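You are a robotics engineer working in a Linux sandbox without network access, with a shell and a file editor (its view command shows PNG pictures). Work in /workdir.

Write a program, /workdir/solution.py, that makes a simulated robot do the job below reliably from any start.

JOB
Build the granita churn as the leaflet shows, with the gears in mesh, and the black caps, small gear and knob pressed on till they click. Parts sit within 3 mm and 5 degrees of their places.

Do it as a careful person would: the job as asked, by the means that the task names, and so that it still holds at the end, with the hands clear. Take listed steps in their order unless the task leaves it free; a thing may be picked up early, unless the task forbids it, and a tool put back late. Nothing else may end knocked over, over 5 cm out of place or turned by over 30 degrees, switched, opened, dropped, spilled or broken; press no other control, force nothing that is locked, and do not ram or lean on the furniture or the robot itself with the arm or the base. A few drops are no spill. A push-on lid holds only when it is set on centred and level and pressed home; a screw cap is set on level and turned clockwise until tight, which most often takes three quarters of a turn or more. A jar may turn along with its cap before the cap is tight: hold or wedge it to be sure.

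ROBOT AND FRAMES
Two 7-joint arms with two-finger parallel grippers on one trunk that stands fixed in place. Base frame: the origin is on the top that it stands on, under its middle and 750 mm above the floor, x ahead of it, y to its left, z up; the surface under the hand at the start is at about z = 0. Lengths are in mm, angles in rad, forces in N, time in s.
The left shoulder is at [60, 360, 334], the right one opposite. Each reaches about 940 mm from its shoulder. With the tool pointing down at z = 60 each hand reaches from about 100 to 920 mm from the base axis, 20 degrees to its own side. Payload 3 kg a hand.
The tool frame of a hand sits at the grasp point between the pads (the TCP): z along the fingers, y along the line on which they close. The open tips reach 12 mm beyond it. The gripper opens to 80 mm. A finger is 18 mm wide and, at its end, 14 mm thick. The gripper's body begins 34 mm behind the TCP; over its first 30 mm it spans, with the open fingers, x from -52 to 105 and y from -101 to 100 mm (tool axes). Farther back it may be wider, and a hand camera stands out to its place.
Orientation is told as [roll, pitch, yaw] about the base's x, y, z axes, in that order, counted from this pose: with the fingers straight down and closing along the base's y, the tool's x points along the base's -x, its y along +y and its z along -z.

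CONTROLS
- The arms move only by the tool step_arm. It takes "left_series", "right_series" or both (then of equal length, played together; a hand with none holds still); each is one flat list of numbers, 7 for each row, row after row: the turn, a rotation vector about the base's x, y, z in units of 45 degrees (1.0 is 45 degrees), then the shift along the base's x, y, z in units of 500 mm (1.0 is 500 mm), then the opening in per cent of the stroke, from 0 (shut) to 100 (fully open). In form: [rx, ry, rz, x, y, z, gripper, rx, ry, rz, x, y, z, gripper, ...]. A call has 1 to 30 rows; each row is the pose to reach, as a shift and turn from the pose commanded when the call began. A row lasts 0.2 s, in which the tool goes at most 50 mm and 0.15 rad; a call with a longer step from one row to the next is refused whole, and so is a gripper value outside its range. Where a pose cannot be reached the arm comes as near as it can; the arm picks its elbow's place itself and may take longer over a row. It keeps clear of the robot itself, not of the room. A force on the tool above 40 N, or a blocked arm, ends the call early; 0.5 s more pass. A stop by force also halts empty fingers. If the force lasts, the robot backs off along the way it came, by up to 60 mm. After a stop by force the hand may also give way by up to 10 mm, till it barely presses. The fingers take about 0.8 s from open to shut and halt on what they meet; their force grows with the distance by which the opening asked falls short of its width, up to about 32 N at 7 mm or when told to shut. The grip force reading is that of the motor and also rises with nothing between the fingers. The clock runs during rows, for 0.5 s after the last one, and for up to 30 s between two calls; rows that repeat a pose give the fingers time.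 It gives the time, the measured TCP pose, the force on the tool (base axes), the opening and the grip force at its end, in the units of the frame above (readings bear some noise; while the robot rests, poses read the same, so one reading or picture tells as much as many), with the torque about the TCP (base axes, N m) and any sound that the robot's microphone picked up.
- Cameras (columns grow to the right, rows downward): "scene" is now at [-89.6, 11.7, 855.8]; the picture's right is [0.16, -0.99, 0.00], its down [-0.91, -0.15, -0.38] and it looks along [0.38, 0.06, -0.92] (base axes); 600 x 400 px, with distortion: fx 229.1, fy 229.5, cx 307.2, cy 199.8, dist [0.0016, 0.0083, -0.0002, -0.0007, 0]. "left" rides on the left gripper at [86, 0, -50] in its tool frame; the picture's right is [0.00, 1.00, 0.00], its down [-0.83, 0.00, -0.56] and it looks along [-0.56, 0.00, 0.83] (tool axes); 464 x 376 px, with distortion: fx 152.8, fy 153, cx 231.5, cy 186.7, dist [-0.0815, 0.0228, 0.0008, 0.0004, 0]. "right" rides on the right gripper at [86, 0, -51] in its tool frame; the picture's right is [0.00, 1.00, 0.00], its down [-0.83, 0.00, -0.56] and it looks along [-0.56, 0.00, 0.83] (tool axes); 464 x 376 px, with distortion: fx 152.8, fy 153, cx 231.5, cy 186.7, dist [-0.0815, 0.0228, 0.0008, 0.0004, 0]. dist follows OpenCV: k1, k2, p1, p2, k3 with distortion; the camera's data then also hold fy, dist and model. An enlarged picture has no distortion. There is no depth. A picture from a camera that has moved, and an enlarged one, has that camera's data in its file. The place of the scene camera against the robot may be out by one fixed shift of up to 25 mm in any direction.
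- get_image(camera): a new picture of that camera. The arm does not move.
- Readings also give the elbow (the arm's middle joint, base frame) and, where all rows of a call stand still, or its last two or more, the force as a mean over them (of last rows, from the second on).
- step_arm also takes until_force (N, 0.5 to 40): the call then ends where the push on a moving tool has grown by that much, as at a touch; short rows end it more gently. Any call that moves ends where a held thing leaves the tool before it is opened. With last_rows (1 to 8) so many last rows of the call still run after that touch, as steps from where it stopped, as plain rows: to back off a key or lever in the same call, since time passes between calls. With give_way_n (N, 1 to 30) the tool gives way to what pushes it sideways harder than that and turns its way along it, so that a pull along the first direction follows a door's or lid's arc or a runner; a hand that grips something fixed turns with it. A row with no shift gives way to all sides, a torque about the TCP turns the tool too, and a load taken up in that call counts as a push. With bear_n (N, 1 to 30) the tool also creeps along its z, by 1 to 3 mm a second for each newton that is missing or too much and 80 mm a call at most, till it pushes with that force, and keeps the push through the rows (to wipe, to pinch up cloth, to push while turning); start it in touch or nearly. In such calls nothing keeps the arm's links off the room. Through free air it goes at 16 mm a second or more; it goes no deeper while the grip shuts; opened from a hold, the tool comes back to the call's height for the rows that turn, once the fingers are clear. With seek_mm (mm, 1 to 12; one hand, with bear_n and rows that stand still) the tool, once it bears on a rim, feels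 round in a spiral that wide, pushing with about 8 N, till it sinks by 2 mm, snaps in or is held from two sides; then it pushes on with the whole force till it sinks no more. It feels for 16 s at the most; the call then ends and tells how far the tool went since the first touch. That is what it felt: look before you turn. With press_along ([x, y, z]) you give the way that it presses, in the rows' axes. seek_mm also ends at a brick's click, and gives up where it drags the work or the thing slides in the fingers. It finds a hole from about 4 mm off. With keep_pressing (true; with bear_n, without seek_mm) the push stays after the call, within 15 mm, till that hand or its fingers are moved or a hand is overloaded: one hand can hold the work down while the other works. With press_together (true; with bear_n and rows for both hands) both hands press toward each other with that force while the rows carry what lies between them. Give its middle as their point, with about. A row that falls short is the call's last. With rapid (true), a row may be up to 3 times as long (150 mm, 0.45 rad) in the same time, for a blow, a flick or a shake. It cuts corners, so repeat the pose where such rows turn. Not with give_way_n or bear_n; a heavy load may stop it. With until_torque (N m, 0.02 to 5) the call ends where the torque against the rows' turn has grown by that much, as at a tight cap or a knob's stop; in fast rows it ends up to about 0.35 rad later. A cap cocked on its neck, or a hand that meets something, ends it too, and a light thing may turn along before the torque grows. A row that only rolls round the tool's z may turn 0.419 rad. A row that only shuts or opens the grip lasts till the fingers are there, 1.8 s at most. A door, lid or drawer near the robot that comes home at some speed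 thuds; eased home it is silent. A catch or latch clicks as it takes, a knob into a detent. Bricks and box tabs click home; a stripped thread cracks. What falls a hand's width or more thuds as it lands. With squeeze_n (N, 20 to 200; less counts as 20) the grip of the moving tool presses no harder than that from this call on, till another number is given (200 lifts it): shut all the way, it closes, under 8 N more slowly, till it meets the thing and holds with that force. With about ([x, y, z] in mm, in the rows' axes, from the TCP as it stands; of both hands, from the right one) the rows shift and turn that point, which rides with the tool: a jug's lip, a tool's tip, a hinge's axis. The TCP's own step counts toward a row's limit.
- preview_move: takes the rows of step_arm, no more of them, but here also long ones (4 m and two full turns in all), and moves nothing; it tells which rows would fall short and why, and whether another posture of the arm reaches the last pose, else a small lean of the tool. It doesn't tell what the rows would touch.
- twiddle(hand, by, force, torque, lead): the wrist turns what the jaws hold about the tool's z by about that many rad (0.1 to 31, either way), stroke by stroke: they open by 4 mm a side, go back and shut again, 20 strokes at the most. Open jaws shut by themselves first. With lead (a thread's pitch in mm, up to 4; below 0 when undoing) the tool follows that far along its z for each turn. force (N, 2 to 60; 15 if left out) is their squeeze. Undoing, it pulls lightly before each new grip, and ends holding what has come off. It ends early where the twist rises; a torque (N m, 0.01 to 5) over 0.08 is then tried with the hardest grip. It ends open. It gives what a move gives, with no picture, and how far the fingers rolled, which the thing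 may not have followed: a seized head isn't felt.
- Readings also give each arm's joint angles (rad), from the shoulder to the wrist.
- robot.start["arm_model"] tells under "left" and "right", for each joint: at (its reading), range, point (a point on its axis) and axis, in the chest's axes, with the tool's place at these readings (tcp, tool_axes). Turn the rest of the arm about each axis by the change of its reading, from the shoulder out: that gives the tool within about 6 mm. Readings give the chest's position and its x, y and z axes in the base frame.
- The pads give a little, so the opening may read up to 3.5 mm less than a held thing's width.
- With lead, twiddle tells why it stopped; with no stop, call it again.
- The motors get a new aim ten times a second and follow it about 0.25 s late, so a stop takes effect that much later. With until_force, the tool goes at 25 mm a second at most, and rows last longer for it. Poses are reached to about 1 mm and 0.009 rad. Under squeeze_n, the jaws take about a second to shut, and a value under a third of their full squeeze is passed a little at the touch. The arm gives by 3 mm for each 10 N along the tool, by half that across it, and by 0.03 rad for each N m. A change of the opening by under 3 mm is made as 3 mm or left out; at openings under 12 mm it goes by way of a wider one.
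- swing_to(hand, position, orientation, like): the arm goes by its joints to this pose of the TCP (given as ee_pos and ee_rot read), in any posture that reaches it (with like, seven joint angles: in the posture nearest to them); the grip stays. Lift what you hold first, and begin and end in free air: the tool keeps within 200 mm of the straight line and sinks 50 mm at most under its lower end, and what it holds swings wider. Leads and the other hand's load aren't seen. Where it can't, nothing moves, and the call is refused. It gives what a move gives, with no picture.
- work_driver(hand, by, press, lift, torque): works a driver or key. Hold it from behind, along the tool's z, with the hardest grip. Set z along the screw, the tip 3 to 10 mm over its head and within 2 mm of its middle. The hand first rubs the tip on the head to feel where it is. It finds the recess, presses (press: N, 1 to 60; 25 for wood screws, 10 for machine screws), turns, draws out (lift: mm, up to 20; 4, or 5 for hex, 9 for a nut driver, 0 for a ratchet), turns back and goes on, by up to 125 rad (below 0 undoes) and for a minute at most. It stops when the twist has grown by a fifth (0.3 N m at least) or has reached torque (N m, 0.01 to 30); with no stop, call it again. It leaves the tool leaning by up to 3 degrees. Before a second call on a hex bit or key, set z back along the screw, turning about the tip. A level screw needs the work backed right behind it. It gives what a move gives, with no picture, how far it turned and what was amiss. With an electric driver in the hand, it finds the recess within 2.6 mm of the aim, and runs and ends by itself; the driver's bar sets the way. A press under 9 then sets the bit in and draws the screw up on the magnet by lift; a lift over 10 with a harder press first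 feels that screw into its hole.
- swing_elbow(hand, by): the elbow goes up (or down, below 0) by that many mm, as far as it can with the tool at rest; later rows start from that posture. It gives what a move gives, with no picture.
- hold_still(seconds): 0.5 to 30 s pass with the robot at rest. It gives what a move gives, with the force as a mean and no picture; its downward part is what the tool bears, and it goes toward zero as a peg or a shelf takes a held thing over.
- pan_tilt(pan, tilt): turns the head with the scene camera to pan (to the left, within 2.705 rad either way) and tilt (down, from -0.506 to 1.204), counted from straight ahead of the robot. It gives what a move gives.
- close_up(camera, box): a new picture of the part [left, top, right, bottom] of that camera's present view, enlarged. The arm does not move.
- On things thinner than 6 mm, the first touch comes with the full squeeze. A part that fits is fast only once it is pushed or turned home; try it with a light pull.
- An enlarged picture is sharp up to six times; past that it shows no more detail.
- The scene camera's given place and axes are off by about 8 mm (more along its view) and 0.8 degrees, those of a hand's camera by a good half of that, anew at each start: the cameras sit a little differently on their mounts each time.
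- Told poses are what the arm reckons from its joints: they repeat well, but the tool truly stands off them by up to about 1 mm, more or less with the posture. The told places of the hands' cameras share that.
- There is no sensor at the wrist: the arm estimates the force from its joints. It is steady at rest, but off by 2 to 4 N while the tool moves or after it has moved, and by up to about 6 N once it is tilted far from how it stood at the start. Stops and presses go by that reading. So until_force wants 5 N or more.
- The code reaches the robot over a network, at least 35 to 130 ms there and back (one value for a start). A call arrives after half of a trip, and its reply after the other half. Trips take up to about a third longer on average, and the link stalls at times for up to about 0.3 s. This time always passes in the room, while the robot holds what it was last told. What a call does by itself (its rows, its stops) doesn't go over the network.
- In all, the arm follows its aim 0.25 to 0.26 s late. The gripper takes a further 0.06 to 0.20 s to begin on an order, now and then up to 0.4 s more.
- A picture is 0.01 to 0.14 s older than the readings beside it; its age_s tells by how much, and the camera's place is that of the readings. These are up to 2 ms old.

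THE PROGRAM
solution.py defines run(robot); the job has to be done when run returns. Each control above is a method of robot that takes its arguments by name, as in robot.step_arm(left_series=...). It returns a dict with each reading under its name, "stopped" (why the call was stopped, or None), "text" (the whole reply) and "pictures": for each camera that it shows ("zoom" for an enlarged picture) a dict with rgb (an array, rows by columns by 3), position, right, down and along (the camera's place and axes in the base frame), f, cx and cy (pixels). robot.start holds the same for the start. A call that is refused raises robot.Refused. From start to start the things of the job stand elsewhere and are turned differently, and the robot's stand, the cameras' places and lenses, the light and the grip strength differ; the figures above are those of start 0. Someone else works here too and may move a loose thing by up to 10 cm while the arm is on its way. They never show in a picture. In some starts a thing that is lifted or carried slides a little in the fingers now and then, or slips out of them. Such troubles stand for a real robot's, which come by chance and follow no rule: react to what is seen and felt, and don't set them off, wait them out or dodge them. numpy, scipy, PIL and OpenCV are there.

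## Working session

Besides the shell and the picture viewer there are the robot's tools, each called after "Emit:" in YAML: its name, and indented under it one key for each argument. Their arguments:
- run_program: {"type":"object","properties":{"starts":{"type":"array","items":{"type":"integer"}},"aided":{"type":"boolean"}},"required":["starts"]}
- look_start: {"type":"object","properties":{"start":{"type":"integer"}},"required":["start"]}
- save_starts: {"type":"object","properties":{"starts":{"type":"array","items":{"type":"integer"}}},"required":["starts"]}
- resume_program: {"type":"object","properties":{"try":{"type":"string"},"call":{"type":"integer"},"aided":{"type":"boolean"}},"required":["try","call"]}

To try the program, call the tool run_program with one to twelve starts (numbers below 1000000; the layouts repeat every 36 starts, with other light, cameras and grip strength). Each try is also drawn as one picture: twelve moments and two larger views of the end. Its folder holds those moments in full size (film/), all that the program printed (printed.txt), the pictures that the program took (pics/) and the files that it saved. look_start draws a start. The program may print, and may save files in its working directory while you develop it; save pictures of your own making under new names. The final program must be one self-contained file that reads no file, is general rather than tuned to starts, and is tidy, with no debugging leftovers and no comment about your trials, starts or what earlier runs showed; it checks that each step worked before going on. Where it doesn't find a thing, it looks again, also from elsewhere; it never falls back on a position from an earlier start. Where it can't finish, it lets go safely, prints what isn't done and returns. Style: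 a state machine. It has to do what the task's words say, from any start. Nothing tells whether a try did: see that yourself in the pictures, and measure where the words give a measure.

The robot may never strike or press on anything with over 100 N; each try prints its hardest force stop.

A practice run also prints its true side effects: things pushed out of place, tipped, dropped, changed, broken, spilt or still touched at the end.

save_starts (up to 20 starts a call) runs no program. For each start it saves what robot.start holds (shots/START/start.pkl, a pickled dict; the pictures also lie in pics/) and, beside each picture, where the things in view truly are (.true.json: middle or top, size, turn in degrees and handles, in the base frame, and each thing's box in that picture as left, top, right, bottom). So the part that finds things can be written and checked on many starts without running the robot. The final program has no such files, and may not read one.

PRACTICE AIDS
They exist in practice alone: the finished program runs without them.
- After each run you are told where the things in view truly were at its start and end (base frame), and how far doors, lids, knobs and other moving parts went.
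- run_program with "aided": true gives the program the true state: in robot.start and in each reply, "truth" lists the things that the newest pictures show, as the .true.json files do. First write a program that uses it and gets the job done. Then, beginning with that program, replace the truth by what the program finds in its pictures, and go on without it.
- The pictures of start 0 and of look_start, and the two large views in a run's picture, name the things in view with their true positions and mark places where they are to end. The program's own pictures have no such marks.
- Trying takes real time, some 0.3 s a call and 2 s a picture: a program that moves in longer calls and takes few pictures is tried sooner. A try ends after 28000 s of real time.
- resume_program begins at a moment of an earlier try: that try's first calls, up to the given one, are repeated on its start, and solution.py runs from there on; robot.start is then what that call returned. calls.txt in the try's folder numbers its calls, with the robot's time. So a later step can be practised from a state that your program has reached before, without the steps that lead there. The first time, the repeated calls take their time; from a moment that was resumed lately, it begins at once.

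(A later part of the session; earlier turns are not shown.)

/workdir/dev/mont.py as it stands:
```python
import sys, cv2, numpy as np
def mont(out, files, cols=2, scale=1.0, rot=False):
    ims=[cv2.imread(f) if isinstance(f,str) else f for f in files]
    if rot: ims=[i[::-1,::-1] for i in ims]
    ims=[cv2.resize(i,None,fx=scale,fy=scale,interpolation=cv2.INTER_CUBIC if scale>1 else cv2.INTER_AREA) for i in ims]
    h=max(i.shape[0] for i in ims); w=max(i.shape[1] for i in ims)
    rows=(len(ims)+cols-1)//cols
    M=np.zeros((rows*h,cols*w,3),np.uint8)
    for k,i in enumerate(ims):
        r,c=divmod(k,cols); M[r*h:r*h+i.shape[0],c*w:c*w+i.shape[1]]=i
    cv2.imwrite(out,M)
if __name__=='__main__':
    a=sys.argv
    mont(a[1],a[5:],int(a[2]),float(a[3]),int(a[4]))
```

Emit:
run_program:
  starts: [211,184,192,194,196,180,181]
  aided: true

```text
start 211: the program ran to its end; ended at 916 s after 676 calls; force stops 0; side effects: none; picture: runs/046_start211/film.png
truly, at the start (base frame, mm): churn stand middle [388.0, -403.0, 82.0], turned -88.0 degrees; chiller pack middle [453.0, -39.0, 47.0], turned 83.0 degrees; chiller pack middle [209.0, -56.0, 47.0], turned 20.0 degrees; chiller pack middle [454.0, -122.0, 47.0], turned 24.0 degrees; chiller pack middle [360.0, -32.0, 47.0], turned -167.0 degrees; freezing can middle [418.0, -231.0, 53.0], turned 73.0 degrees; churn paddle middle [271.0, -764.0, 75.0], turned -15.0 degrees; can lid middle [176.0, -184.0, 14.0], turned -90.0 degrees; gear bridge middle [232.0, -387.0, 13.0], turned -78.0 degrees; large gear middle [350.0, -597.0, 13.0], turned 68.0 degrees; locking cap middle [460.0, -675.0, 9.0], turned 73.0 degrees; small gear middle [172.0, -640.0, 11.0], turned 104.0 degrees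; crank knob middle [392.0, -678.0, 9.0], turned 110.0 degrees; press spindle middle [425.0, 35.0, 31.0], turned -90.0 degrees; leaflet middle [632.0, -380.0, 133.0], turned -90.0 degrees; spindle holder middle [425.0, 35.0, 15.0], turned -90.0 degrees
truly, at the end (base frame, mm): churn stand middle [389.0, -369.0, 82.0], turned -85.0 degrees; chiller pack middle [386.0, -315.0, 59.0], turned -175.0 degrees; chiller pack middle [395.0, -426.0, 59.0], turned 5.0 degrees; chiller pack middle [334.0, -375.0, 59.0], turned -85.0 degrees; chiller pack middle [445.0, -364.0, 59.0], turned 93.0 degrees; freezing can middle [390.0, -371.0, 65.0], turned 18.0 degrees; can lid middle [391.0, -370.0, 124.0], turned -55.0 degrees; gear bridge middle [391.0, -369.0, 153.0], turned -85.0 degrees; large gear middle [394.0, -406.0, 164.0], turned -87.0 degrees; locking cap middle [383.0, -285.0, 159.0], turned -69.0 degrees; locking cap middle [397.0, -454.0, 159.0], turned 78.0 degrees; small gear middle [391.0, -369.0, 162.0], turned 127.0 degrees; crank knob middle [378.0, -407.0, 180.0], turned 22.0 degrees
The churn is built.
real 730 cpu 136 MB 940

start 184: the program ran to its end; ended at 547 s after 387 calls; force stops 0; side effects: none; picture: runs/046_start184/film.png
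truly, at the start (base frame, mm): churn stand middle [305.0, -58.0, 82.0], turned -91.0 degrees; chiller pack middle [49.0, 161.0, 47.0], turned -62.0 degrees; chiller pack middle [310.0, 252.0, 47.0], turned 159.0 degrees; chiller pack middle [538.0, 258.0, 47.0], turned 154.0 degrees; chiller pack middle [430.0, 167.0, 47.0], turned 103.0 degrees; freezing can middle [316.0, 152.0, 53.0], turned -162.0 degrees; churn paddle middle [417.0, -343.0, 75.0], turned -179.0 degrees; can lid middle [156.0, 198.0, 14.0], turned -66.0 degrees; gear bridge middle [176.0, -67.0, 13.0], turned -87.0 degrees; large gear middle [430.0, -176.0, 13.0], turned 172.0 degrees; locking cap middle [250.0, -246.0, 9.0], turned -64.0 degrees; locking cap middle [236.0, -306.0, 9.0], turned 8.0 degrees; small gear middle [111.0, 100.0, 11.0], turned -159.0 degrees; crank knob middle [159.0, -213.0, 9.0], turned 173.0 degrees; leaflet middle [582.0, -80.0, 133.0], turned -90.0 degrees; press spindle middle [375.0, 335.0, 31.0], turned -90.0 degrees
truly, at the end (base frame, mm): churn stand middle [305.0, -58.0, 82.0], turned -91.0 degrees; chiller pack middle [307.0, -3.0, 59.0], turned 179.0 degrees; chiller pack middle [362.0, -59.0, 59.0], turned 88.0 degrees; chiller pack middle [250.0, -56.0, 59.0], turned -91.0 degrees; chiller pack middle [304.0, -114.0, 59.0], turned 178.0 degrees; freezing can middle [306.0, -58.0, 65.0], turned -56.0 degrees; churn paddle middle [506.0, -315.0, 27.0], turned -20.0 degrees; can lid middle [156.0, 198.0, 14.0], turned -66.0 degrees; gear bridge middle [176.0, -67.0, 13.0], turned -87.0 degrees; large gear middle [430.0, -176.0, 13.0], turned 172.0 degrees; locking cap middle [250.0, -246.0, 9.0], turned -64.0 degrees; locking cap middle [236.0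, -306.0, 9.0], turned 8.0 degrees; small gear middle [111.0, 100.0, 11.0], turned -159.0 degrees; crank knob middle [159.0, -213.0, 9.0], turned 173.0 degrees
approach: the right arm found no clear way
carry: the left hand has lost its load
grasp: the right hand was stopped on its way
trim_margins: there is no clear way to take the paddle
trim_margins: there is no clear way to take the paddle
grasp: the right hand was stopped on its way
trim_margins: there is no clear way to take the paddle
grasp: the right hand was stopped on its way
trim_margins: there is no clear way to take the paddle
Not done: paddle, lid, bridge, cap, cap, small gear, large gear, knob
real 418 cpu 65 MB 712

start 192: the program ran to its end; ended at 801 s after 656 calls; force stops 0; side effects: none; picture: runs/046_start192/film.png
truly, at the start (base frame, mm): churn stand middle [369.0, -130.0, 82.0], turned -90.0 degrees; chiller pack middle [154.0, -23.0, 47.0], turned 153.0 degrees; chiller pack middle [275.0, 211.0, 47.0], turned 130.0 degrees; chiller pack middle [451.0, 51.0, 47.0], turned 8.0 degrees; chiller pack middle [526.0, 223.0, 47.0], turned 110.0 degrees; freezing can middle [355.0, 46.0, 53.0], turned -8.0 degrees; churn paddle middle [300.0, -426.0, 75.0], turned -27.0 degrees; can lid middle [183.0, 90.0, 14.0], turned -102.0 degrees; gear bridge middle [143.0, -164.0, 13.0], turned -117.0 degrees; large gear middle [449.0, -284.0, 13.0], turned -102.0 degrees; locking cap middle [267.0, -506.0, 9.0], turned -47.0 degrees; locking cap middle [210.0, -304.0, 9.0], turned 87.0 degrees; small gear middle [366.0, -541.0, 11.0], turned 91.0 degrees; crank knob middle [465.0, -371.0, 9.0], turned 141.0 degrees; leaflet middle [614.0, -87.0, 133.0], turned -95.0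 degrees; granita pot middle [280.0, -715.0, 28.0], turned -90.0 degrees
truly, at the end (base frame, mm): churn stand middle [369.0, -130.0, 82.0], turned -90.0 degrees; chiller pack middle [370.0, -74.0, 59.0], turned 0.0 degrees; chiller pack middle [369.0, -187.0, 59.0], turned 0.0 degrees; chiller pack middle [426.0, -131.0, 59.0], turned -89.0 degrees; chiller pack middle [314.0, -130.0, 59.0], turned 90.0 degrees; freezing can middle [371.0, -130.0, 65.0], turned -21.0 degrees; can lid middle [370.0, -131.0, 124.0], turned 164.0 degrees; gear bridge middle [371.0, -131.0, 153.0], turned -90.0 degrees; large gear middle [371.0, -168.0, 164.0], turned -87.0 degrees; locking cap middle [370.0, -215.0, 159.0], turned 73.0 degrees; locking cap middle [370.0, -45.0, 159.0], turned -17.0 degrees; small gear middle [370.0, -131.0, 162.0], turned -118.0 degrees; crank knob middle [356.0, -169.0, 180.0], turned -31.0 degrees
lower: the right hand has lost its load
carry: the right hand has lost its load
carry: the right hand has lost its load
The churn is built.
real 594 cpu 80 MB 814

start 194: the program ran to its end; ended at 946 s after 686 calls; force stops 0; side effects: none; picture: runs/046_start194/film.png
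truly, at the start (base frame, mm): churn stand middle [392.0, 3.0, 82.0], turned -83.0 degrees; chiller pack middle [244.0, -16.0, 47.0], turned -179.0 degrees; chiller pack middle [300.0, 300.0, 47.0], turned 11.0 degrees; chiller pack middle [130.0, 204.0, 47.0], turned 128.0 degrees; chiller pack middle [472.0, 302.0, 47.0], turned -84.0 degrees; freezing can middle [413.0, 173.0, 53.0], turned -95.0 degrees; churn paddle middle [371.0, -265.0, 75.0], turned -157.0 degrees; can lid middle [278.0, 171.0, 14.0], turned -83.0 degrees; gear bridge middle [118.0, -14.0, 13.0], turned -92.0 degrees; large gear middle [207.0, -321.0, 13.0], turned 117.0 degrees; locking cap middle [269.0, -65.0, 9.0], turned 165.0 degrees; locking cap middle [266.0, -235.0, 9.0], turned -160.0 degrees; small gear middle [345.0, -134.0, 11.0], turned -87.0 degrees; crank knob middle [226.0, -173.0, 9.0], turned 108.0 degrees; leaflet middle [622.0, -49.0, 133.0], turned -89.0 degrees
truly, at the end (base frame, mm): churn stand middle [392.0, 3.0, 82.0], turned -84.0 degrees; chiller pack middle [449.0, 10.0, 59.0], turned 97.0 degrees; chiller pack middle [399.0, -53.0, 59.0], turned -173.0 degrees; chiller pack middle [386.0, 59.0, 59.0], turned 7.0 degrees; chiller pack middle [337.0, -3.0, 59.0], turned -84.0 degrees; freezing can middle [393.0, 3.0, 65.0], turned 150.0 degrees; churn paddle middle [392.0, 3.0, 91.0], turned 97.0 degrees; can lid middle [392.0, 3.0, 124.0], turned 134.0 degrees; gear bridge middle [393.0, 3.0, 153.0], turned -84.0 degrees; large gear middle [397.0, -33.0, 164.0], turned -80.0 degrees; locking cap middle [383.0, 88.0, 159.0], turned 82.0 degrees; locking cap middle [402.0, -81.0, 159.0], turned -34.0 degrees; small gear middle [392.0, 3.0, 162.0], turned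 -55.0 degrees; crank knob middle [381.0, -36.0, 180.0], turned -32.0 degrees
The churn is built.
real 703 cpu 101 MB 821

start 196: the program ran to its end; ended at 827 s after 668 calls; force stops 0; side effects: none; picture: runs/046_start196/film.png
truly, at the start (base frame, mm): churn stand middle [429.0, -10.0, 82.0], turned 88.0 degrees; chiller pack middle [180.0, 196.0, 47.0], turned -105.0 degrees; chiller pack middle [305.0, 358.0, 47.0], turned -7.0 degrees; chiller pack middle [260.0, 56.0, 47.0], turned -2.0 degrees; chiller pack middle [211.0, 330.0, 47.0], turned 37.0 degrees; freezing can middle [457.0, 222.0, 53.0], turned -38.0 degrees; churn paddle middle [398.0, -179.0, 75.0], turned 68.0 degrees; can lid middle [323.0, 214.0, 14.0], turned -98.0 degrees; gear bridge middle [164.0, -199.0, 13.0], turned -112.0 degrees; large gear middle [482.0, -353.0, 13.0], turned -63.0 degrees; locking cap middle [277.0, -123.0, 9.0], turned 107.0 degrees; locking cap middle [256.0, -399.0, 9.0], turned 117.0 degrees; small gear middle [298.0, -65.0, 11.0], turned -103.0 degrees; crank knob middle [301.0, -283.0, 9.0], turned -125.0 degrees; leaflet middle [623.0, -78.0, 133.0], turned -90.0 degrees; granita pot middle [280.0, -565.0, 28.0], turned -90.0 degrees
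truly, at the end (base frame, mm): churn stand middle [429.0, -10.0, 82.0], turned 88.0 degrees; chiller pack middle [430.0, 47.0, 59.0], turned -3.0 degrees; chiller pack middle [372.0, -8.0, 59.0], turned 88.0 degrees; chiller pack middle [485.0, -12.0, 59.0], turned -92.0 degrees; chiller pack middle [426.0, -66.0, 59.0], turned 177.0 degrees; freezing can middle [430.0, -10.0, 65.0], turned -11.0 degrees; churn paddle middle [428.0, -10.0, 91.0], turned 87.0 degrees; can lid middle [428.0, -11.0, 124.0], turned 49.0 degrees; gear bridge middle [429.0, -10.0, 153.0], turned 88.0 degrees; large gear middle [430.0, 26.0, 164.0], turned 87.0 degrees; locking cap middle [432.0, 75.0, 159.0], turned -91.0 degrees; locking cap middle [424.0, -95.0, 159.0], turned 24.0 degrees; small gear middle [428.0, -10.0, 162.0], turned 30.0 degrees; crank knob middle [445.0, 25.0, 180.0], turned 60.0 degrees
The churn is built.
real 645 cpu 89 MB 894

start 180: the program ran to its end; ended at 1085 s after 808 calls; force stops 1, the hardest at 40 N; side effects: none; picture: runs/046_start180/film.png
truly, at the start (base frame, mm): churn stand middle [391.0, 16.0, 82.0], turned -91.0 degrees; chiller pack middle [246.0, 17.0, 47.0], turned -96.0 degrees; chiller pack middle [402.0, 329.0, 47.0], turned 159.0 degrees; chiller pack middle [260.0, 122.0, 47.0], turned -88.0 degrees; chiller pack middle [153.0, 188.0, 47.0], turned 117.0 degrees; freezing can middle [433.0, 212.0, 53.0], turned 134.0 degrees; churn paddle middle [455.0, -192.0, 75.0], turned -15.0 degrees; can lid middle [204.0, 337.0, 14.0], turned 14.0 degrees; gear bridge middle [147.0, 20.0, 13.0], turned -114.0 degrees; large gear middle [233.0, -217.0, 13.0], turned -87.0 degrees; locking cap middle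 [221.0, -106.0, 9.0], turned -68.0 degrees; locking cap middle [55.0, -239.0, 9.0], turned -131.0 degrees; small gear middle [351.0, -253.0, 11.0], turned 113.0 degrees; crank knob middle [276.0, -315.0, 9.0], turned -19.0 degrees; leaflet middle [621.0, 86.0, 133.0], turned -89.0 degrees; granita pot middle [280.0, -565.0, 28.0], turned -90.0 degrees
truly, at the end (base frame, mm): churn stand middle [391.0, 16.0, 82.0], turned -91.0 degrees; chiller pack middle [336.0, 17.0, 59.0], turned -90.0 degrees; chiller pack middle [393.0, 73.0, 59.0], turned 0.0 degrees; chiller pack middle [392.0, -40.0, 59.0], turned -1.0 degrees; chiller pack middle [449.0, 15.0, 59.0], turned 89.0 degrees; freezing can middle [393.0, 17.0, 65.0], turned 90.0 degrees; churn paddle middle [393.0, 18.0, 91.0], turned 90.0 degrees; can lid middle [392.0, 17.0, 124.0], turned 62.0 degrees; gear bridge middle [393.0, 17.0, 153.0], turned -91.0 degrees; large gear middle [392.0, -20.0, 164.0], turned -94.0 degrees; locking cap middle [391.0, -69.0, 159.0], turned 22.0 degrees; locking cap middle [393.0, 101.0, 159.0], turned -72.0 degrees; small gear middle [393.0, 18.0, 162.0], turned 62.0 degrees; crank knob middle [377.0, -18.0, 180.0], turned -39.0 degrees
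carry: the right hand has lost its load
lower: the chiller pack did not go in
trim_margins: there is no clear way to take the chiller pack
grasp: the knob is not where it was
The churn is built.
real 787 cpu 108 MB 954

start 181: the program ran to its end; ended at 1040 s after 788 calls; force stops 0; side effects: none; picture: runs/046_start181/film.png
truly, at the start (base frame, mm): churn stand middle [362.0, 7.0, 82.0], turned -83.0 degrees; chiller pack middle [112.0, 184.0, 47.0], turned 65.0 degrees; chiller pack middle [309.0, 307.0, 47.0], turned 12.0 degrees; chiller pack middle [488.0, 148.0, 47.0], turned 101.0 degrees; chiller pack middle [394.0, 274.0, 47.0], turned 175.0 degrees; freezing can middle [394.0, 181.0, 53.0], turned -104.0 degrees; churn paddle middle [451.0, -220.0, 75.0], turned 167.0 degrees; can lid middle [256.0, 219.0, 14.0], turned -84.0 degrees; gear bridge middle [241.0, 11.0, 13.0], turned -88.0 degrees; large gear middle [450.0, -318.0, 13.0], turned -133.0 degrees; locking cap middle [259.0, -204.0, 9.0], turned 44.0 degrees; locking cap middle [296.0, -363.0, 9.0], turned 70.0 degrees; small gear middle [187.0, -151.0, 11.0], turned -44.0 degrees; crank knob middle [187.0, -58.0, 9.0], turned 124.0 degrees; leaflet middle [632.0, 20.0, 133.0], turned -90.0 degrees; granita pot middle [280.0, -565.0, 28.0], turned -90.0 degrees
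truly, at the end (base frame, mm): churn stand middle [358.0, -94.0, 82.0], turned -119.0 degrees; chiller pack middle [408.0, -121.0, 59.0], turned 63.0 degrees; chiller pack middle [333.0, -143.0, 59.0], turned 151.0 degrees; chiller pack middle [387.0, -45.0, 59.0], turned 151.0 degrees; chiller pack middle [311.0, -67.0, 59.0], turned 61.0 degrees; freezing can middle [360.0, -94.0, 65.0], turned -149.0 degrees; churn paddle middle [359.0, -93.0, 91.0], turned -28.0 degrees; can lid middle [359.0, -93.0, 124.0], turned 24.0 degrees; gear bridge middle [359.0, -94.0, 153.0], turned -119.0 degrees; large gear middle [341.0, -126.0, 164.0], turned -118.0 degrees; locking cap middle [400.0, -20.0, 159.0], turned 118.0 degrees; locking cap middle [318.0, -169.0, 159.0], turned 42.0 degrees; small gear middle [359.0, -93.0, 162.0], turned -30.0 degrees; crank knob middle [328.0, -119.0, 180.0], turned 8.0 degrees
carry: the right hand has lost its load
carry: the right hand has lost its load
The churn is built.
real 749 cpu 116 MB 705
```

```bash
cd /workdir && cat dev/lg.sh; awk '/STATE approach 5/{f=1} f' runs/046_start184/log.txt | grep -v "fit \|edges" | cut -c1-260 | head -120
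```

```text
#!/bin/bash
# usage: lg.sh RUN [pattern]
grep -E "${2:-plan|local|TROUBLE|preview|TOUCH|REFUSED|stopped|sound|click}" /workdir/runs/$1*/log.txt | sed 's/{.until_force.: /{uf /; s/stopped in row/row/; s/ (left hand)//; s/ (right hand)//; s/   */ /g' | cut -c1-${3:-240}
 440.9 STATE approach 5 paddle calls 312
 443.5    swing l   -> [373.9, -218.0, 279.7] F [-0.2, -0.4, -0.7] gap 79.6  
 445.3    swing l   -> [416.7, -343.2, 252.5] F [0.8, -0.8, 0.3] gap 79.6  
 445.3      settle [2.16 0.95 0.56] at [ 415.6  -341.92   91.38] 0.86
 445.3 STATE grasp 5 paddle calls 316
 447.1    step_ l (1, [0.0, 0.0, 0.0], 22)  -> [416.8, -343.5, 253.3] F [1.1, -0.4, 0.6] gap 21.9  
 451.4    step_ l (4, [-1.4, 2.0, -95.0], 22) {'until_force': 16.0} -> [415.1, -341.8, 158.0] F [-1.0, -1.1, 1.7] gap 21.9  
 451.4      settle [-0.24 -0.58  0.14] at [ 416.19 -342.15   91.52] 0.85
 453.4    step_ l (5, [0.9, 0.1, -29.7], 22) {'until_force': 8.0} -> [416.5, -341.6, 128.8] F [0.0, -0.5, -0.3] gap 21.9  
 454.4    step_ l (2, [-0.5, -0.1, -5.5], 22)  -> [415.2, -341.7, 122.4] F [0.0, 0.2, -0.4] gap 21.9  
 455.6    step_ l (1, [0.0, 0.0, 0.0], 0)  -> [415.3, -341.7, 122.7] F [0.3, 0.5, -0.2] gap 9.7  
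 455.6 STATE carry 5 paddle calls 323
 457.0    step_ l (3, [0.0, 0.0, 35.6], 0)  -> [415.0, -341.7, 158.5] F [-1.3, -2.4, -1.8] gap 9.7  
 458.5    step_ l (4, [1.4, -1.9, 94.8], 0)  -> [416.6, -343.3, 252.9] F [1.3, -2.2, -0.6] gap 0.0 stopped in row 4 (left hand): the held thing left the tool 
 458.5 TROUBLE the left hand has lost its load
 458.5 STATE recover 5 paddle calls 325
 459.7    step_ l (1, [0.0, 0.0, 0.0], 19)  -> [416.6, -343.3, 253.1] F [1.2, -1.9, -0.3] gap 19.0  
 459.7 STATE resume 5 paddle calls 326
 459.7 STATE seek 5 paddle calls 326
 461.1    step_ r (1, [0.0, 0.0, 0.0], 80)  -> [280.8, -560.1, 599.5] F [1.5, 0.8, 1.3] gap 80.0  
 463.6    swing l   -> [479.2, -193.8, 453.8] F [-0.8, -2.0, -0.6] gap 19.0  
 466.3    swing l   -> [528.3, 257.0, 590.3] F [1.4, -2.7, 1.0] gap 19.0  
 469.1    swing l   -> [260.2, 490.0, 619.6] F [1.3, -1.8, 0.0] gap 19.0  
 471.1    swing r   -> [417.8, -344.4, 299.8] F [1.1, 0.5, 2.3] gap 80.0  
 471.1      NEW churn paddle [506.0, -315.0, 27.0] -20.0 90 was [[417, -343, 75]]
 474.4    swing r   -> [417.1, -344.1, 299.5] F [1.9, 1.4, 0.0] gap 80.0  
 478.6    swing r   -> [417.4, -344.4, 299.4] F [0.6, 1.0, 2.0] gap 80.0  
 478.6      cand paddle [(0.62, 1, [481, -382, -110]), (0.34, 0, [485, -353, 18]), (0.31, 1, [491, -307, 89]), (0.24, 0, [489, -205, 61]), (0.23, 1, [543, -587, 179]), (0.13, 1, [332, -572, 5]), (0.13, 0, [259, -560, 62])]
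 478.6 STATE inspect 5 paddle calls 336
 481.5    swing r   -> [489.0, -360.0, 184.7] F [0.5, 0.6, 3.3] gap 80.0  
 484.0    swing r   -> [488.9, -360.0, 184.3] F [0.9, 0.2, 2.2] gap 80.0  
 487.3    swing r   -> [499.0, -367.0, 230.1] F [0.4, 0.3, 0.6] gap 80.0  
 490.4    swing r   -> [488.8, -359.4, 184.6] F [1.4, 0.1, 3.0] gap 80.0  
 490.4      identify paddle 3 0.77 (1, array([ 506.02, -314.77,    0.  ,    0.  ,    0.  ,   69.72]))
 490.4 STATE choose 5 paddle calls 343
 490.4      plan paddle right cost 12.34 grasp 10 6.7 fetch 10.17 [ 513. -297.   29.   -0.  -23.   70.] bring 1.87 [ 437. -370.   29.    0.  -23.  -30.] cpu 1.7
 490.4 STATE approach 5 paddle calls 343
 495.5    swing r   -> [490.0, -336.0, 198.8] F [0.0, 0.9, 1.5] gap 80.0  
 497.2    swing r   -> [512.5, -297.1, 159.0] F [0.2, 0.4, 0.6] gap 80.0  
 497.2      settle [-0.12  1.21 -0.04] at [ 504.84 -314.46   69.68] 0.6
 497.2 STATE grasp 5 paddle calls 347
 498.7    step_ r (1, [0.0, 0.0, 0.0], 22)  -> [512.3, -296.8, 159.1] F [0.0, 0.3, 1.3] gap 21.9  
 503.1    step_ r (4, [-0.8, 0.3, -94.8], 22) {'until_force': 16.0} -> [512.2, -296.6, 64.9] F [-0.5, 0.1, 1.7] gap 21.9  
 503.1      settle [ 0.06 -0.1  -0.18] at [ 504.96 -314.44   69.5 ] 0.71
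 504.8    step_ r (6, [-0.5, 0.1, -30.6], 22) {'until_force': 8.0} -> [511.3, -296.6, 50.9] F [0.8, 0.2, 2.1] gap 21.9 stopped in row 4 (right hand): TOUCH 
 504.8 TROUBLE the right hand was stopped on its way
 504.8 STATE recover 5 paddle calls 351
 506.1    step_ r (1, [0.0, 0.0, 0.0], 19)  -> [511.2, -296.6, 51.0] F [-0.3, 1.1, 2.0] gap 18.8  
 507.1    step_ r (2, [0.0, 0.0, 13.3], 19)  -> [511.6, -296.4, 64.5] F [0.0, 1.0, 1.0] gap 18.8  
 508.6    step_ r (4, [1.1, -0.4, 94.8], 19)  -> [512.8, -296.4, 159.1] F [0.8, 0.9, 0.2] gap 18.8  
 508.6 STATE resume 5 paddle calls 354
 508.6 STATE choose 5 paddle calls 354
 508.6 STATE make_room 5 paddle calls 354
 508.6 STATE trim_margins 5 paddle calls 354
 508.6 TROUBLE there is no clear way to take the paddle
 508.6 STATE recover 5 paddle calls 354
 509.4    step_ r (1, [0.0, 0.0, 0.0], 19)  -> [513.0, -296.3, 158.9] F [0.9, 1.0, 0.3] gap 18.8  
 509.4 STATE resume 5 paddle calls 355
 509.4 STATE choose 5 paddle calls 355
 509.4 STATE make_room 5 paddle calls 355
 509.4 STATE trim_margins 5 paddle calls 355
 509.4 TROUBLE there is no clear way to take the paddle
 509.4 STATE recover 5 paddle calls 355
 510.3    step_ r (1, [0.0, 0.0, 0.0], 19)  -> [513.0, -296.3, 158.9] F [0.7, 1.0, 0.3] gap 18.8  
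 510.3 STATE resume 5 paddle calls 356
 510.3 STATE choose 5 paddle calls 356
 510.3      plan paddle right cost 10.91 grasp 10 6.7 fetch 9.97 [ 512. -296.   29.    0.  -23.   70.] bring 0.94 [ 383. -370.   29.    0.  -23.  150.] cpu 1.9
 510.3 STATE approach 5 paddle calls 356
 513.0    swing r   -> [511.6, -296.4, 159.8] F [-0.2, 0.6, 1.3] gap 18.8  
 514.5    step_ r (1, [0.0, 0.0, 0.0], 80)  -> [511.8, -296.5, 159.7] F [-0.4, 0.5, 0.8] gap 80.0  
 514.5      NEW leaflet [581.0, -77.0, 133.0] -90.0 0 was [[404, -1030, 133], [582, -80, 133]]
 514.5      settle [0.01 0.02 0.2 ] at [ 504.95 -314.42   69.7 ] 0.62
 514.5 STATE grasp 5 paddle calls 360
 516.1    step_ r (1, [0.0, 0.0, 0.0], 22)  -> [511.8, -296.5, 159.6] F [-0.5, 0.4, 0.6] gap 21.9  
 520.5    step_ r (4, [-0.2, 0.1, -95.3], 22) {'until_force': 16.0} -> [512.0, -296.5, 63.2] F [-1.3, 0.2, 1.9] gap 21.9  
 520.5      settle [-0.03  0.21 -0.13] at [ 504.74 -314.38   69.57] 0.68
 522.2    step_ r (5, [-0.6, 0.1, -28.9], 22) {'until_force': 8.0} -> [511.4, -295.9, 49.6] F [-0.1, 1.6, 1.7] gap 21.9 stopped in row 4 (right hand): TOUCH 
 522.2 TROUBLE the right hand was stopped on its way
 522.2 STATE recover 5 paddle calls 364
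 523.6    step_ r (1, [0.0, 0.0, 0.0], 19)  -> [511.3, -296.7, 50.3] F [-1.8, 2.0, 2.9] gap 19.0  
 524.6    step_ r (2, [0.0, 0.0, 14.0], 19)  -> [511.4, -296.7, 64.1] F [1.1, 0.7, 2.1] gap 18.8  
 526.0    step_ r (4, [0.3, 0.2, 95.2], 19)  -> [511.5, -296.2, 159.5] F [-0.3, 1.4, 0.3] gap 18.8  
 526.0 STATE resume 5 paddle calls 367
 526.0 STATE choose 5 paddle calls 367
 526.0 STATE make_room 5 paddle calls 367
 526.0 STATE trim_margins 5 paddle calls 367
 526.0 TROUBLE there is no clear way to take the paddle
 526.0 STATE recover 5 paddle calls 367
 526.9    step_ r (1, [0.0, 0.0, 0.0], 19)  -> [511.4, -296.5, 159.3] F [-0.2, 1.7, 0.6] gap 18.8  
 526.9 STATE resume 5 paddle calls 368
 526.9 STATE choose 5 paddle calls 368
 526.9      plan paddle right cost 10.74 grasp 10 6.7 fetch 9.76 [ 511. -296.   29.    0.  -23.   70.] bring 0.98 [ 383. -350.   29.    0.  -23.  150.] cpu 2.0
 526.9 STATE approach 5 paddle calls 368
 529.7    swing r   -> [511.4, -296.5, 159.3] F [-0.2, 1.6, 0.7] gap 18.8  
 531.2    step_ r (1, [0.0, 0.0, 0.0], 80)  -> [511.6, -296.7, 159.2] F [-0.1, 1.5, 0.5] gap 79.6  
 531.2      settle [ 0.07 -0.37  0.09] at [ 505.12 -314.44   69.67] 0.59
 531.2 STATE grasp 5 paddle calls 372
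 532.8    step_ r (1, [0.0, 0.0, 0.0], 22)  -> [511.6, -296.7, 159.2] F [0.1, 1.6, 0.5] gap 22.4  
 537.1    step_ r (4, [0.2, 0.2, -94.9], 22) {'until_force': 16.0} -> [511.7, -296.5, 64.8] F [0.3, 1.3, 0.8] gap 22.4  
 537.1      settle [ 0.01  0.01 -0.09] at [ 505.11 -314.43   69.57] 0.72
 539.1    step_ r (6, [0.1, 0.0, -30.5], 22) {'until_force': 8.0} -> [511.7, -296.2, 46.9] F [-0.3, 2.0, 2.6] gap 22.4 stopped in row 6 (right hand): TOUCH 
 539.1 TROUBLE the right hand was stopped on its way
 539.1 STATE recover 5 paddle calls 376
 540.4    step_ r (1, [0.0, 0.0, 0.0], 19)  -> [511.6, -296.0, 47.3] F [-1.2, 2.2, 2.3] gap 18.6  
 541.4    step_ r (2, [0.0, 0.0, 17.0], 19)  -> [511.3, -296.4, 64.0] F [0.6, 0.1, 2.6] gap 18.4  
 542.8    step_ r (4, [0.1, -0.0, 95.3], 19)  -> [511.2, -296.4, 159.3] F [-1.4, 1.2, 0.4] gap 18.4  
 542.8 STATE resume 5 paddle calls 379
 542.8 STATE choose 5 paddle calls 379
 542.8 STATE make_room 5 paddle calls 379
 542.8 STATE trim_margins 5 paddle calls 379
 542.8 TROUBLE there is no clear way to take the paddle
 542.8 STATE give_up 5 paddle calls 379
 543.7    step_ r (1, [0.0, 0.0, 0.0], 19)  -> [511.5, -296.4, 159.2] F [-1.3, 1.4, 0.6] gap 18.4  
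 545.6    swing r   -> [513.8, -425.0, 396.1] F [-1.0, 0.2, 1.1] gap 18.4  
 547.4    swing r   -> [279.6, -560.2, 599.8] F [-0.4, 0.1, 1.5] gap 18.4  
```

View /workdir/runs/046_start184/film.png

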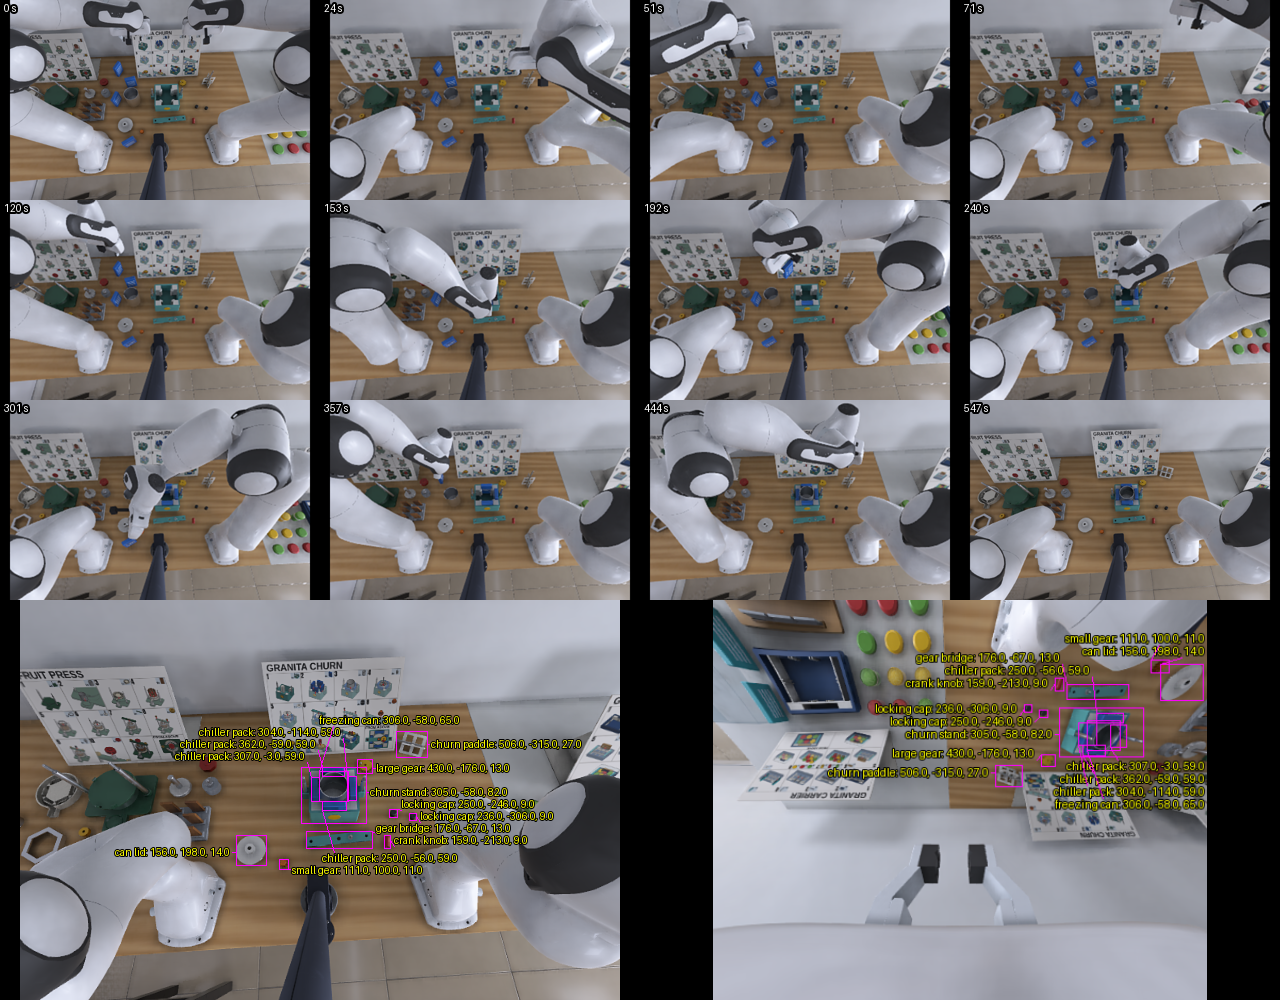

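```bash
cd /workdir && cat src/e_arm.py | sed -n 75,212p; cat dev/off.py; ls runs/046_start184/ck | tail -20; ls runs/046_start184/dbg | tail -12
```

```text
        wrist = origin(pose) - self.shoulder - hand @ WRIST
        in_hand = np.einsum('nji,nj->ni', hand, wrist)
        a, b = norm(UPPER_ARM), norm(FOREARM)
        branches = []
        with np.errstate(invalid='ignore'):
            bend = (np.arccos(((wrist ** 2).sum(1) - a * a - b * b) / (2 * a * b))
                    + np.arctan2(UPPER_ARM[0], UPPER_ARM[2]) - np.arctan2(FOREARM[0], FOREARM[2]))
            in_lower = about_y(-bend) @ UPPER_ARM + FOREARM
            spread = np.arccos(in_lower[:, 2] / np.hypot(in_hand[:, 0], in_hand[:, 2]))
            for flip in (1, -1):
                nod = wrap(flip * spread - np.arctan2(in_hand[:, 0], in_hand[:, 2]) - 1.3) + 1.3
                in_fore = np.einsum('nij,nj->ni', about_y(nod), in_hand)
                twist = wrap(np.arctan2(0 * bend, in_lower[:, 0]) - np.arctan2(in_fore[:, 1], in_fore[:, 0]))
                upper = hand @ about_y(-nod) @ about_z(-twist) @ about_y(-bend)
                for lean in (1, -1):
                    branches.append(np.stack([np.arctan2(lean * upper[:, 1, 2], lean * upper[:, 0, 2]),
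                                              lean * np.arccos(np.clip(upper[:, 2, 2], -1, 1)),
                                              np.arctan2(lean * upper[:, 2, 1], -lean * upper[:, 2, 0]),
                                              bend, twist, nod, last], 1))
            joints = np.vstack(branches) * self.signs
            return joints[(self.slack(joints) > 0.03).all(1) & (np.abs(joints[:, 2]) < 1.4)]

    def slack(self, joints):
        """How far each joint is from its stops; a stretched elbow counts as at a stop."""
        low = np.where(np.arange(7) == 3, 0.62, self.limits[:, 0])
        return np.minimum(joints - low, self.limits[:, 1] - joints)


class Trunk:
    """The robot's fixed parts, and the fences that its own guard draws around each arm's foot and shoulder."""

    SHOULDER_FENCE = 135.0

    def __init__(self, shoulders):
        self.shape, self.shoulders, self.axes = trunk_shape(shoulders), np.array(shoulders), np.array(shoulders)[:, :2]
        fences = [(x, y, z) + (FOOT_RADIUS + 4) * circle(120) for x, y in self.axes for z in range(4, 260, 5)]
        outside = self.shape.skin[norm(self.shape.skin[:, None, :2] - self.axes).min(1) > FOOT_RADIUS + 2]
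        self.balls = np.vstack([as_balls(outside, 4.0), as_balls(np.vstack(fences), 0.0)])

    def way_out(self, points):
        """The shift that takes points on the bench out from under the arms' feet."""
        nearest = min((points[:, None, :2] - self.axes).reshape(-1, 2), key=norm)
        return np.r_[unit(nearest) * max(FOOT_RADIUS + 7 - norm(nearest), 0), 0]


class Room:
    """What an arm has to keep clear of: small balls on things, the bench, the walls and the rest of the robot."""

    def __init__(self, things, walls, trunk, robot_balls):
        self.things = np.vstack([things, trunk.balls])
        self.walls, self.trunk, self.robot_balls = np.array(walls), trunk, robot_balls
        self.tree = cKDTree(self.things[:, :3], balanced_tree=False)

    def around_hand(self, pose, gap):
        """The room left around the gripper; the fingertips may come close to the bench."""
        corners = carry(pose, hand_corners(round(gap)))
        if corners[:8, 2].min() < 0.8:
            return -1.0
        room = min(30.0, corners[8:, 2].min(), (self.walls - corners[:, :2]).min(),
                   norm(corners[:, None] - self.trunk.shoulders).min() - Trunk.SHOULDER_FENCE)
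        near = self.things[self.tree.query_ball_point(carry(pose, Z * -55), 150)]
        local = carry(inverse(pose), near[:, :3])
        close = (np.abs(local[:, 0] - 28) < 115) & (local[:, 2] < 42)
        return (hand_shape(round(gap)).distance(local[close]) - near[close, 3]).min(initial=room)

    def around_points(self, points):
        apart, index = self.tree.query(points, eps=0.08, distance_upper_bound=130)
        return apart - self.things[np.minimum(index, len(self.things) - 1), 3]

    def around_arm(self, arm, joints, load=np.zeros((0, 4)), with_hand=True):
        """The room left around the arm in each posture."""
        balls = arm.balls(joints, load)
        tested = balls if with_hand else balls[..., :-HAND_BALLS - len(load), :]
        room = np.min([self.around_points(tested[..., :3]), tested[..., 2], (self.walls - tested[..., :2]).min(-1)], 0)
        return np.min([(room - tested[..., 3]).min(-1), ball_gaps(tested, self.robot_balls),
                       ball_gaps(balls[..., UPPER_BALLS + 1:, :], arm.column) + 8], 0)

    def around_trunk(self, points):
        return self.trunk.shape.distance(points).min()

    def best_posture(self, arm, poses, bound=np.inf):
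        """The cost of the best way through `poses`, and its posture at the first; None if none is within `bound`."""
        chain = []
        for pose in reversed(poses):
            options = arm.postures(pose)
            if not len(options):
                return None
            chain.insert(0, options[norm(chain[0][:, None] - options).argmin(1)] if chain else options)
        joints = np.stack(chain, 1)
        joints = joints[np.abs(np.diff(joints, axis=1)).max((1, 2), initial=0) < 0.9]
        cost = (joints ** 2 @ (0.04, 0, 0.5, 0, 0.15, 0, 0)).max(1)
        cost += 6 * np.maximum(0.25 - arm.slack(joints), 0).sum(2).max(1)
        order = cost.argsort()[:min(40, (cost < bound).sum())]
        if not len(order):
            return None
        room = self.around_arm(arm, joints[order], with_hand=False).min(1)
        cost = np.where(room > 12, cost[order] + np.maximum(60 - room, 0) / 25, np.inf)
        return (cost.min(), joints[order[cost.argmin()], 0]) if cost.min() < bound else None

    def waypoints(self, arm, start, goal, load):
        """Clear postures scattered around the straight way between two, with the hand hardly more tilted."""
        dice, count = np.random.default_rng(0), 1500
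        shares = np.clip(dice.uniform(-0.3, 1.3, (count, 1)), 0, 1)
        scatter = dice.normal(size=(count, 7)) * dice.uniform(0.08, 0.6, (count, 1))
        scatter[:, 5] = 0.3 * scatter[:, 5] - scatter[:, 1] - scatter[:, 3]
        joints = np.vstack([start, goal, start + shares * (goal - start) + scatter * (1, 0.8, 0.6, 0.8, 0.4, 1, 1)])
        tilts = np.arccos(-arm.links(joints)[-1][1][:, 2, 2].clip(-1, 1))
        joints = joints[2:][(tilts[2:] < tilts[:2].max() + 0.45) & (arm.slack(joints[2:]) > 0.08).all(1)]
        return joints[self.around_arm(arm, joints, load) > 35][:130]

    def routes(self, arm, start, goal, load):
        """Yields clear ways between two postures as lists of postures, the shorter ones first."""
        ends = self.around_arm(arm, np.array([start, goal]), load)

        @functools.cache
        def clear(a, b):
            joints = np.linspace(nodes[a], nodes[b], 2 + int(np.abs(nodes[b] - nodes[a]).max() / 0.04))
            needed = np.min([np.full(len(joints), 25.0)] + [room - 4 + 25 * np.abs(joints - end)[:, :6].max(1)
                                                            for end, room in zip((start, goal), ends)], 0)
            return (self.around_arm(arm, joints, load) > needed).all()

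        nodes = np.array([start, goal])
        if clear(0, 1):
            yield [goal]
        nodes = np.vstack([nodes, self.waypoints(arm, start, goal, load)])
        lengths = norm((nodes[:, None] - nodes) * (1, 1, 0.7, 0.8, 0.5, 0.5, 0.3)) + 0.3
        lengths[0, 1] = np.inf
        for _ in range(900):
            before, way = dijkstra(lengths, indices=0, return_predecessors=True)[1], [1]
            while way[0] > 0:
                way.insert(0, before[way[0]])
            if way[0] < 0:
                return
            legs = list(zip(way, way[1:]))
            blocked = next((leg for leg in legs[:1] + legs[:0:-1] if not clear(*sorted(leg))), None)
            if blocked is None:
                yield list(nodes[way[1:]])
            lengths[blocked or legs[0]] = np.inf
import sys,os
sys.path.insert(0,'/workdir/dev')
os.makedirs('/tmp/off',exist_ok=True)
from debug import *
import debug
class Fake:
    start=None
    class Refused(Exception): pass
G['offline']=True
def load(path):
    u=U(open(path,'rb'));u.robot=Proxy(Fake)
    n,clock,name,c=u.load();os.chdir('/tmp/off');return c
0290_insert.pkl
0299_lower.pkl
0305_check.pkl
0312_choose.pkl
0323_carry.pkl
0325_recover.pkl
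0326_seek.pkl
0343_choose.pkl
0351_recover.pkl
0354_choose.pkl
0354_recover.pkl
0355_choose.pkl
0355_recover.pkl
0356_choose.pkl
0364_recover.pkl
0367_choose.pkl
0367_recover.pkl
0368_choose.pkl
0376_recover.pkl
0379_choose.pkl
0445.3_113_approach.jpg
0451.4_114_grasp.jpg
0455.6_115_grasp.jpg
0490.4_116_inspect.jpg
0490.4_117_inspect.jpg
0490.4_118_inspect.jpg
0497.2_119_approach.jpg
0503.1_120_grasp.jpg
0514.5_121_approach.jpg
0520.5_122_grasp.jpg
0531.2_123_approach.jpg
0537.1_124_grasp.jpg
```

View /workdir/runs/046_start184/cloud.png

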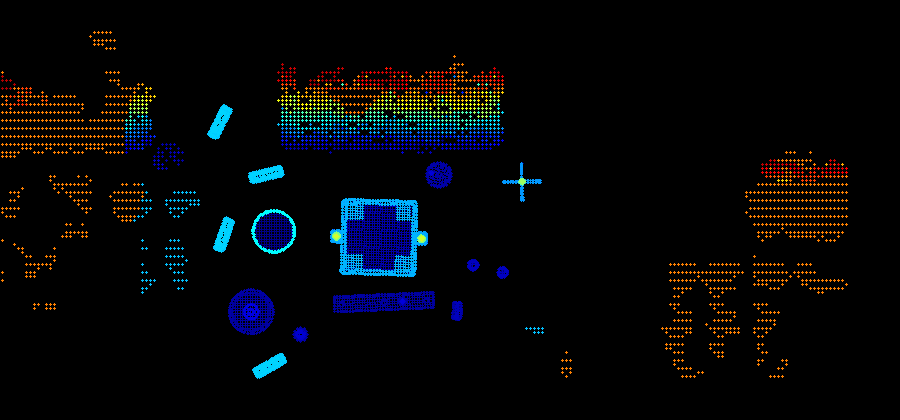

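```bash
cd /workdir && python3 dev/mont.py /tmp/a.png 3 1 0 runs/046_start184/dbg/0490.4_11[678]* runs/046_start184/dbg/0497.2_119* runs/046_start184/dbg/0503.1_120* runs/046_start184/dbg/0537.1*; ls runs/046_start184/pics | tail -5
```

```text
408_zoom.png
418_zoom.json
418_zoom.png
421_zoom.json
421_zoom.png
```

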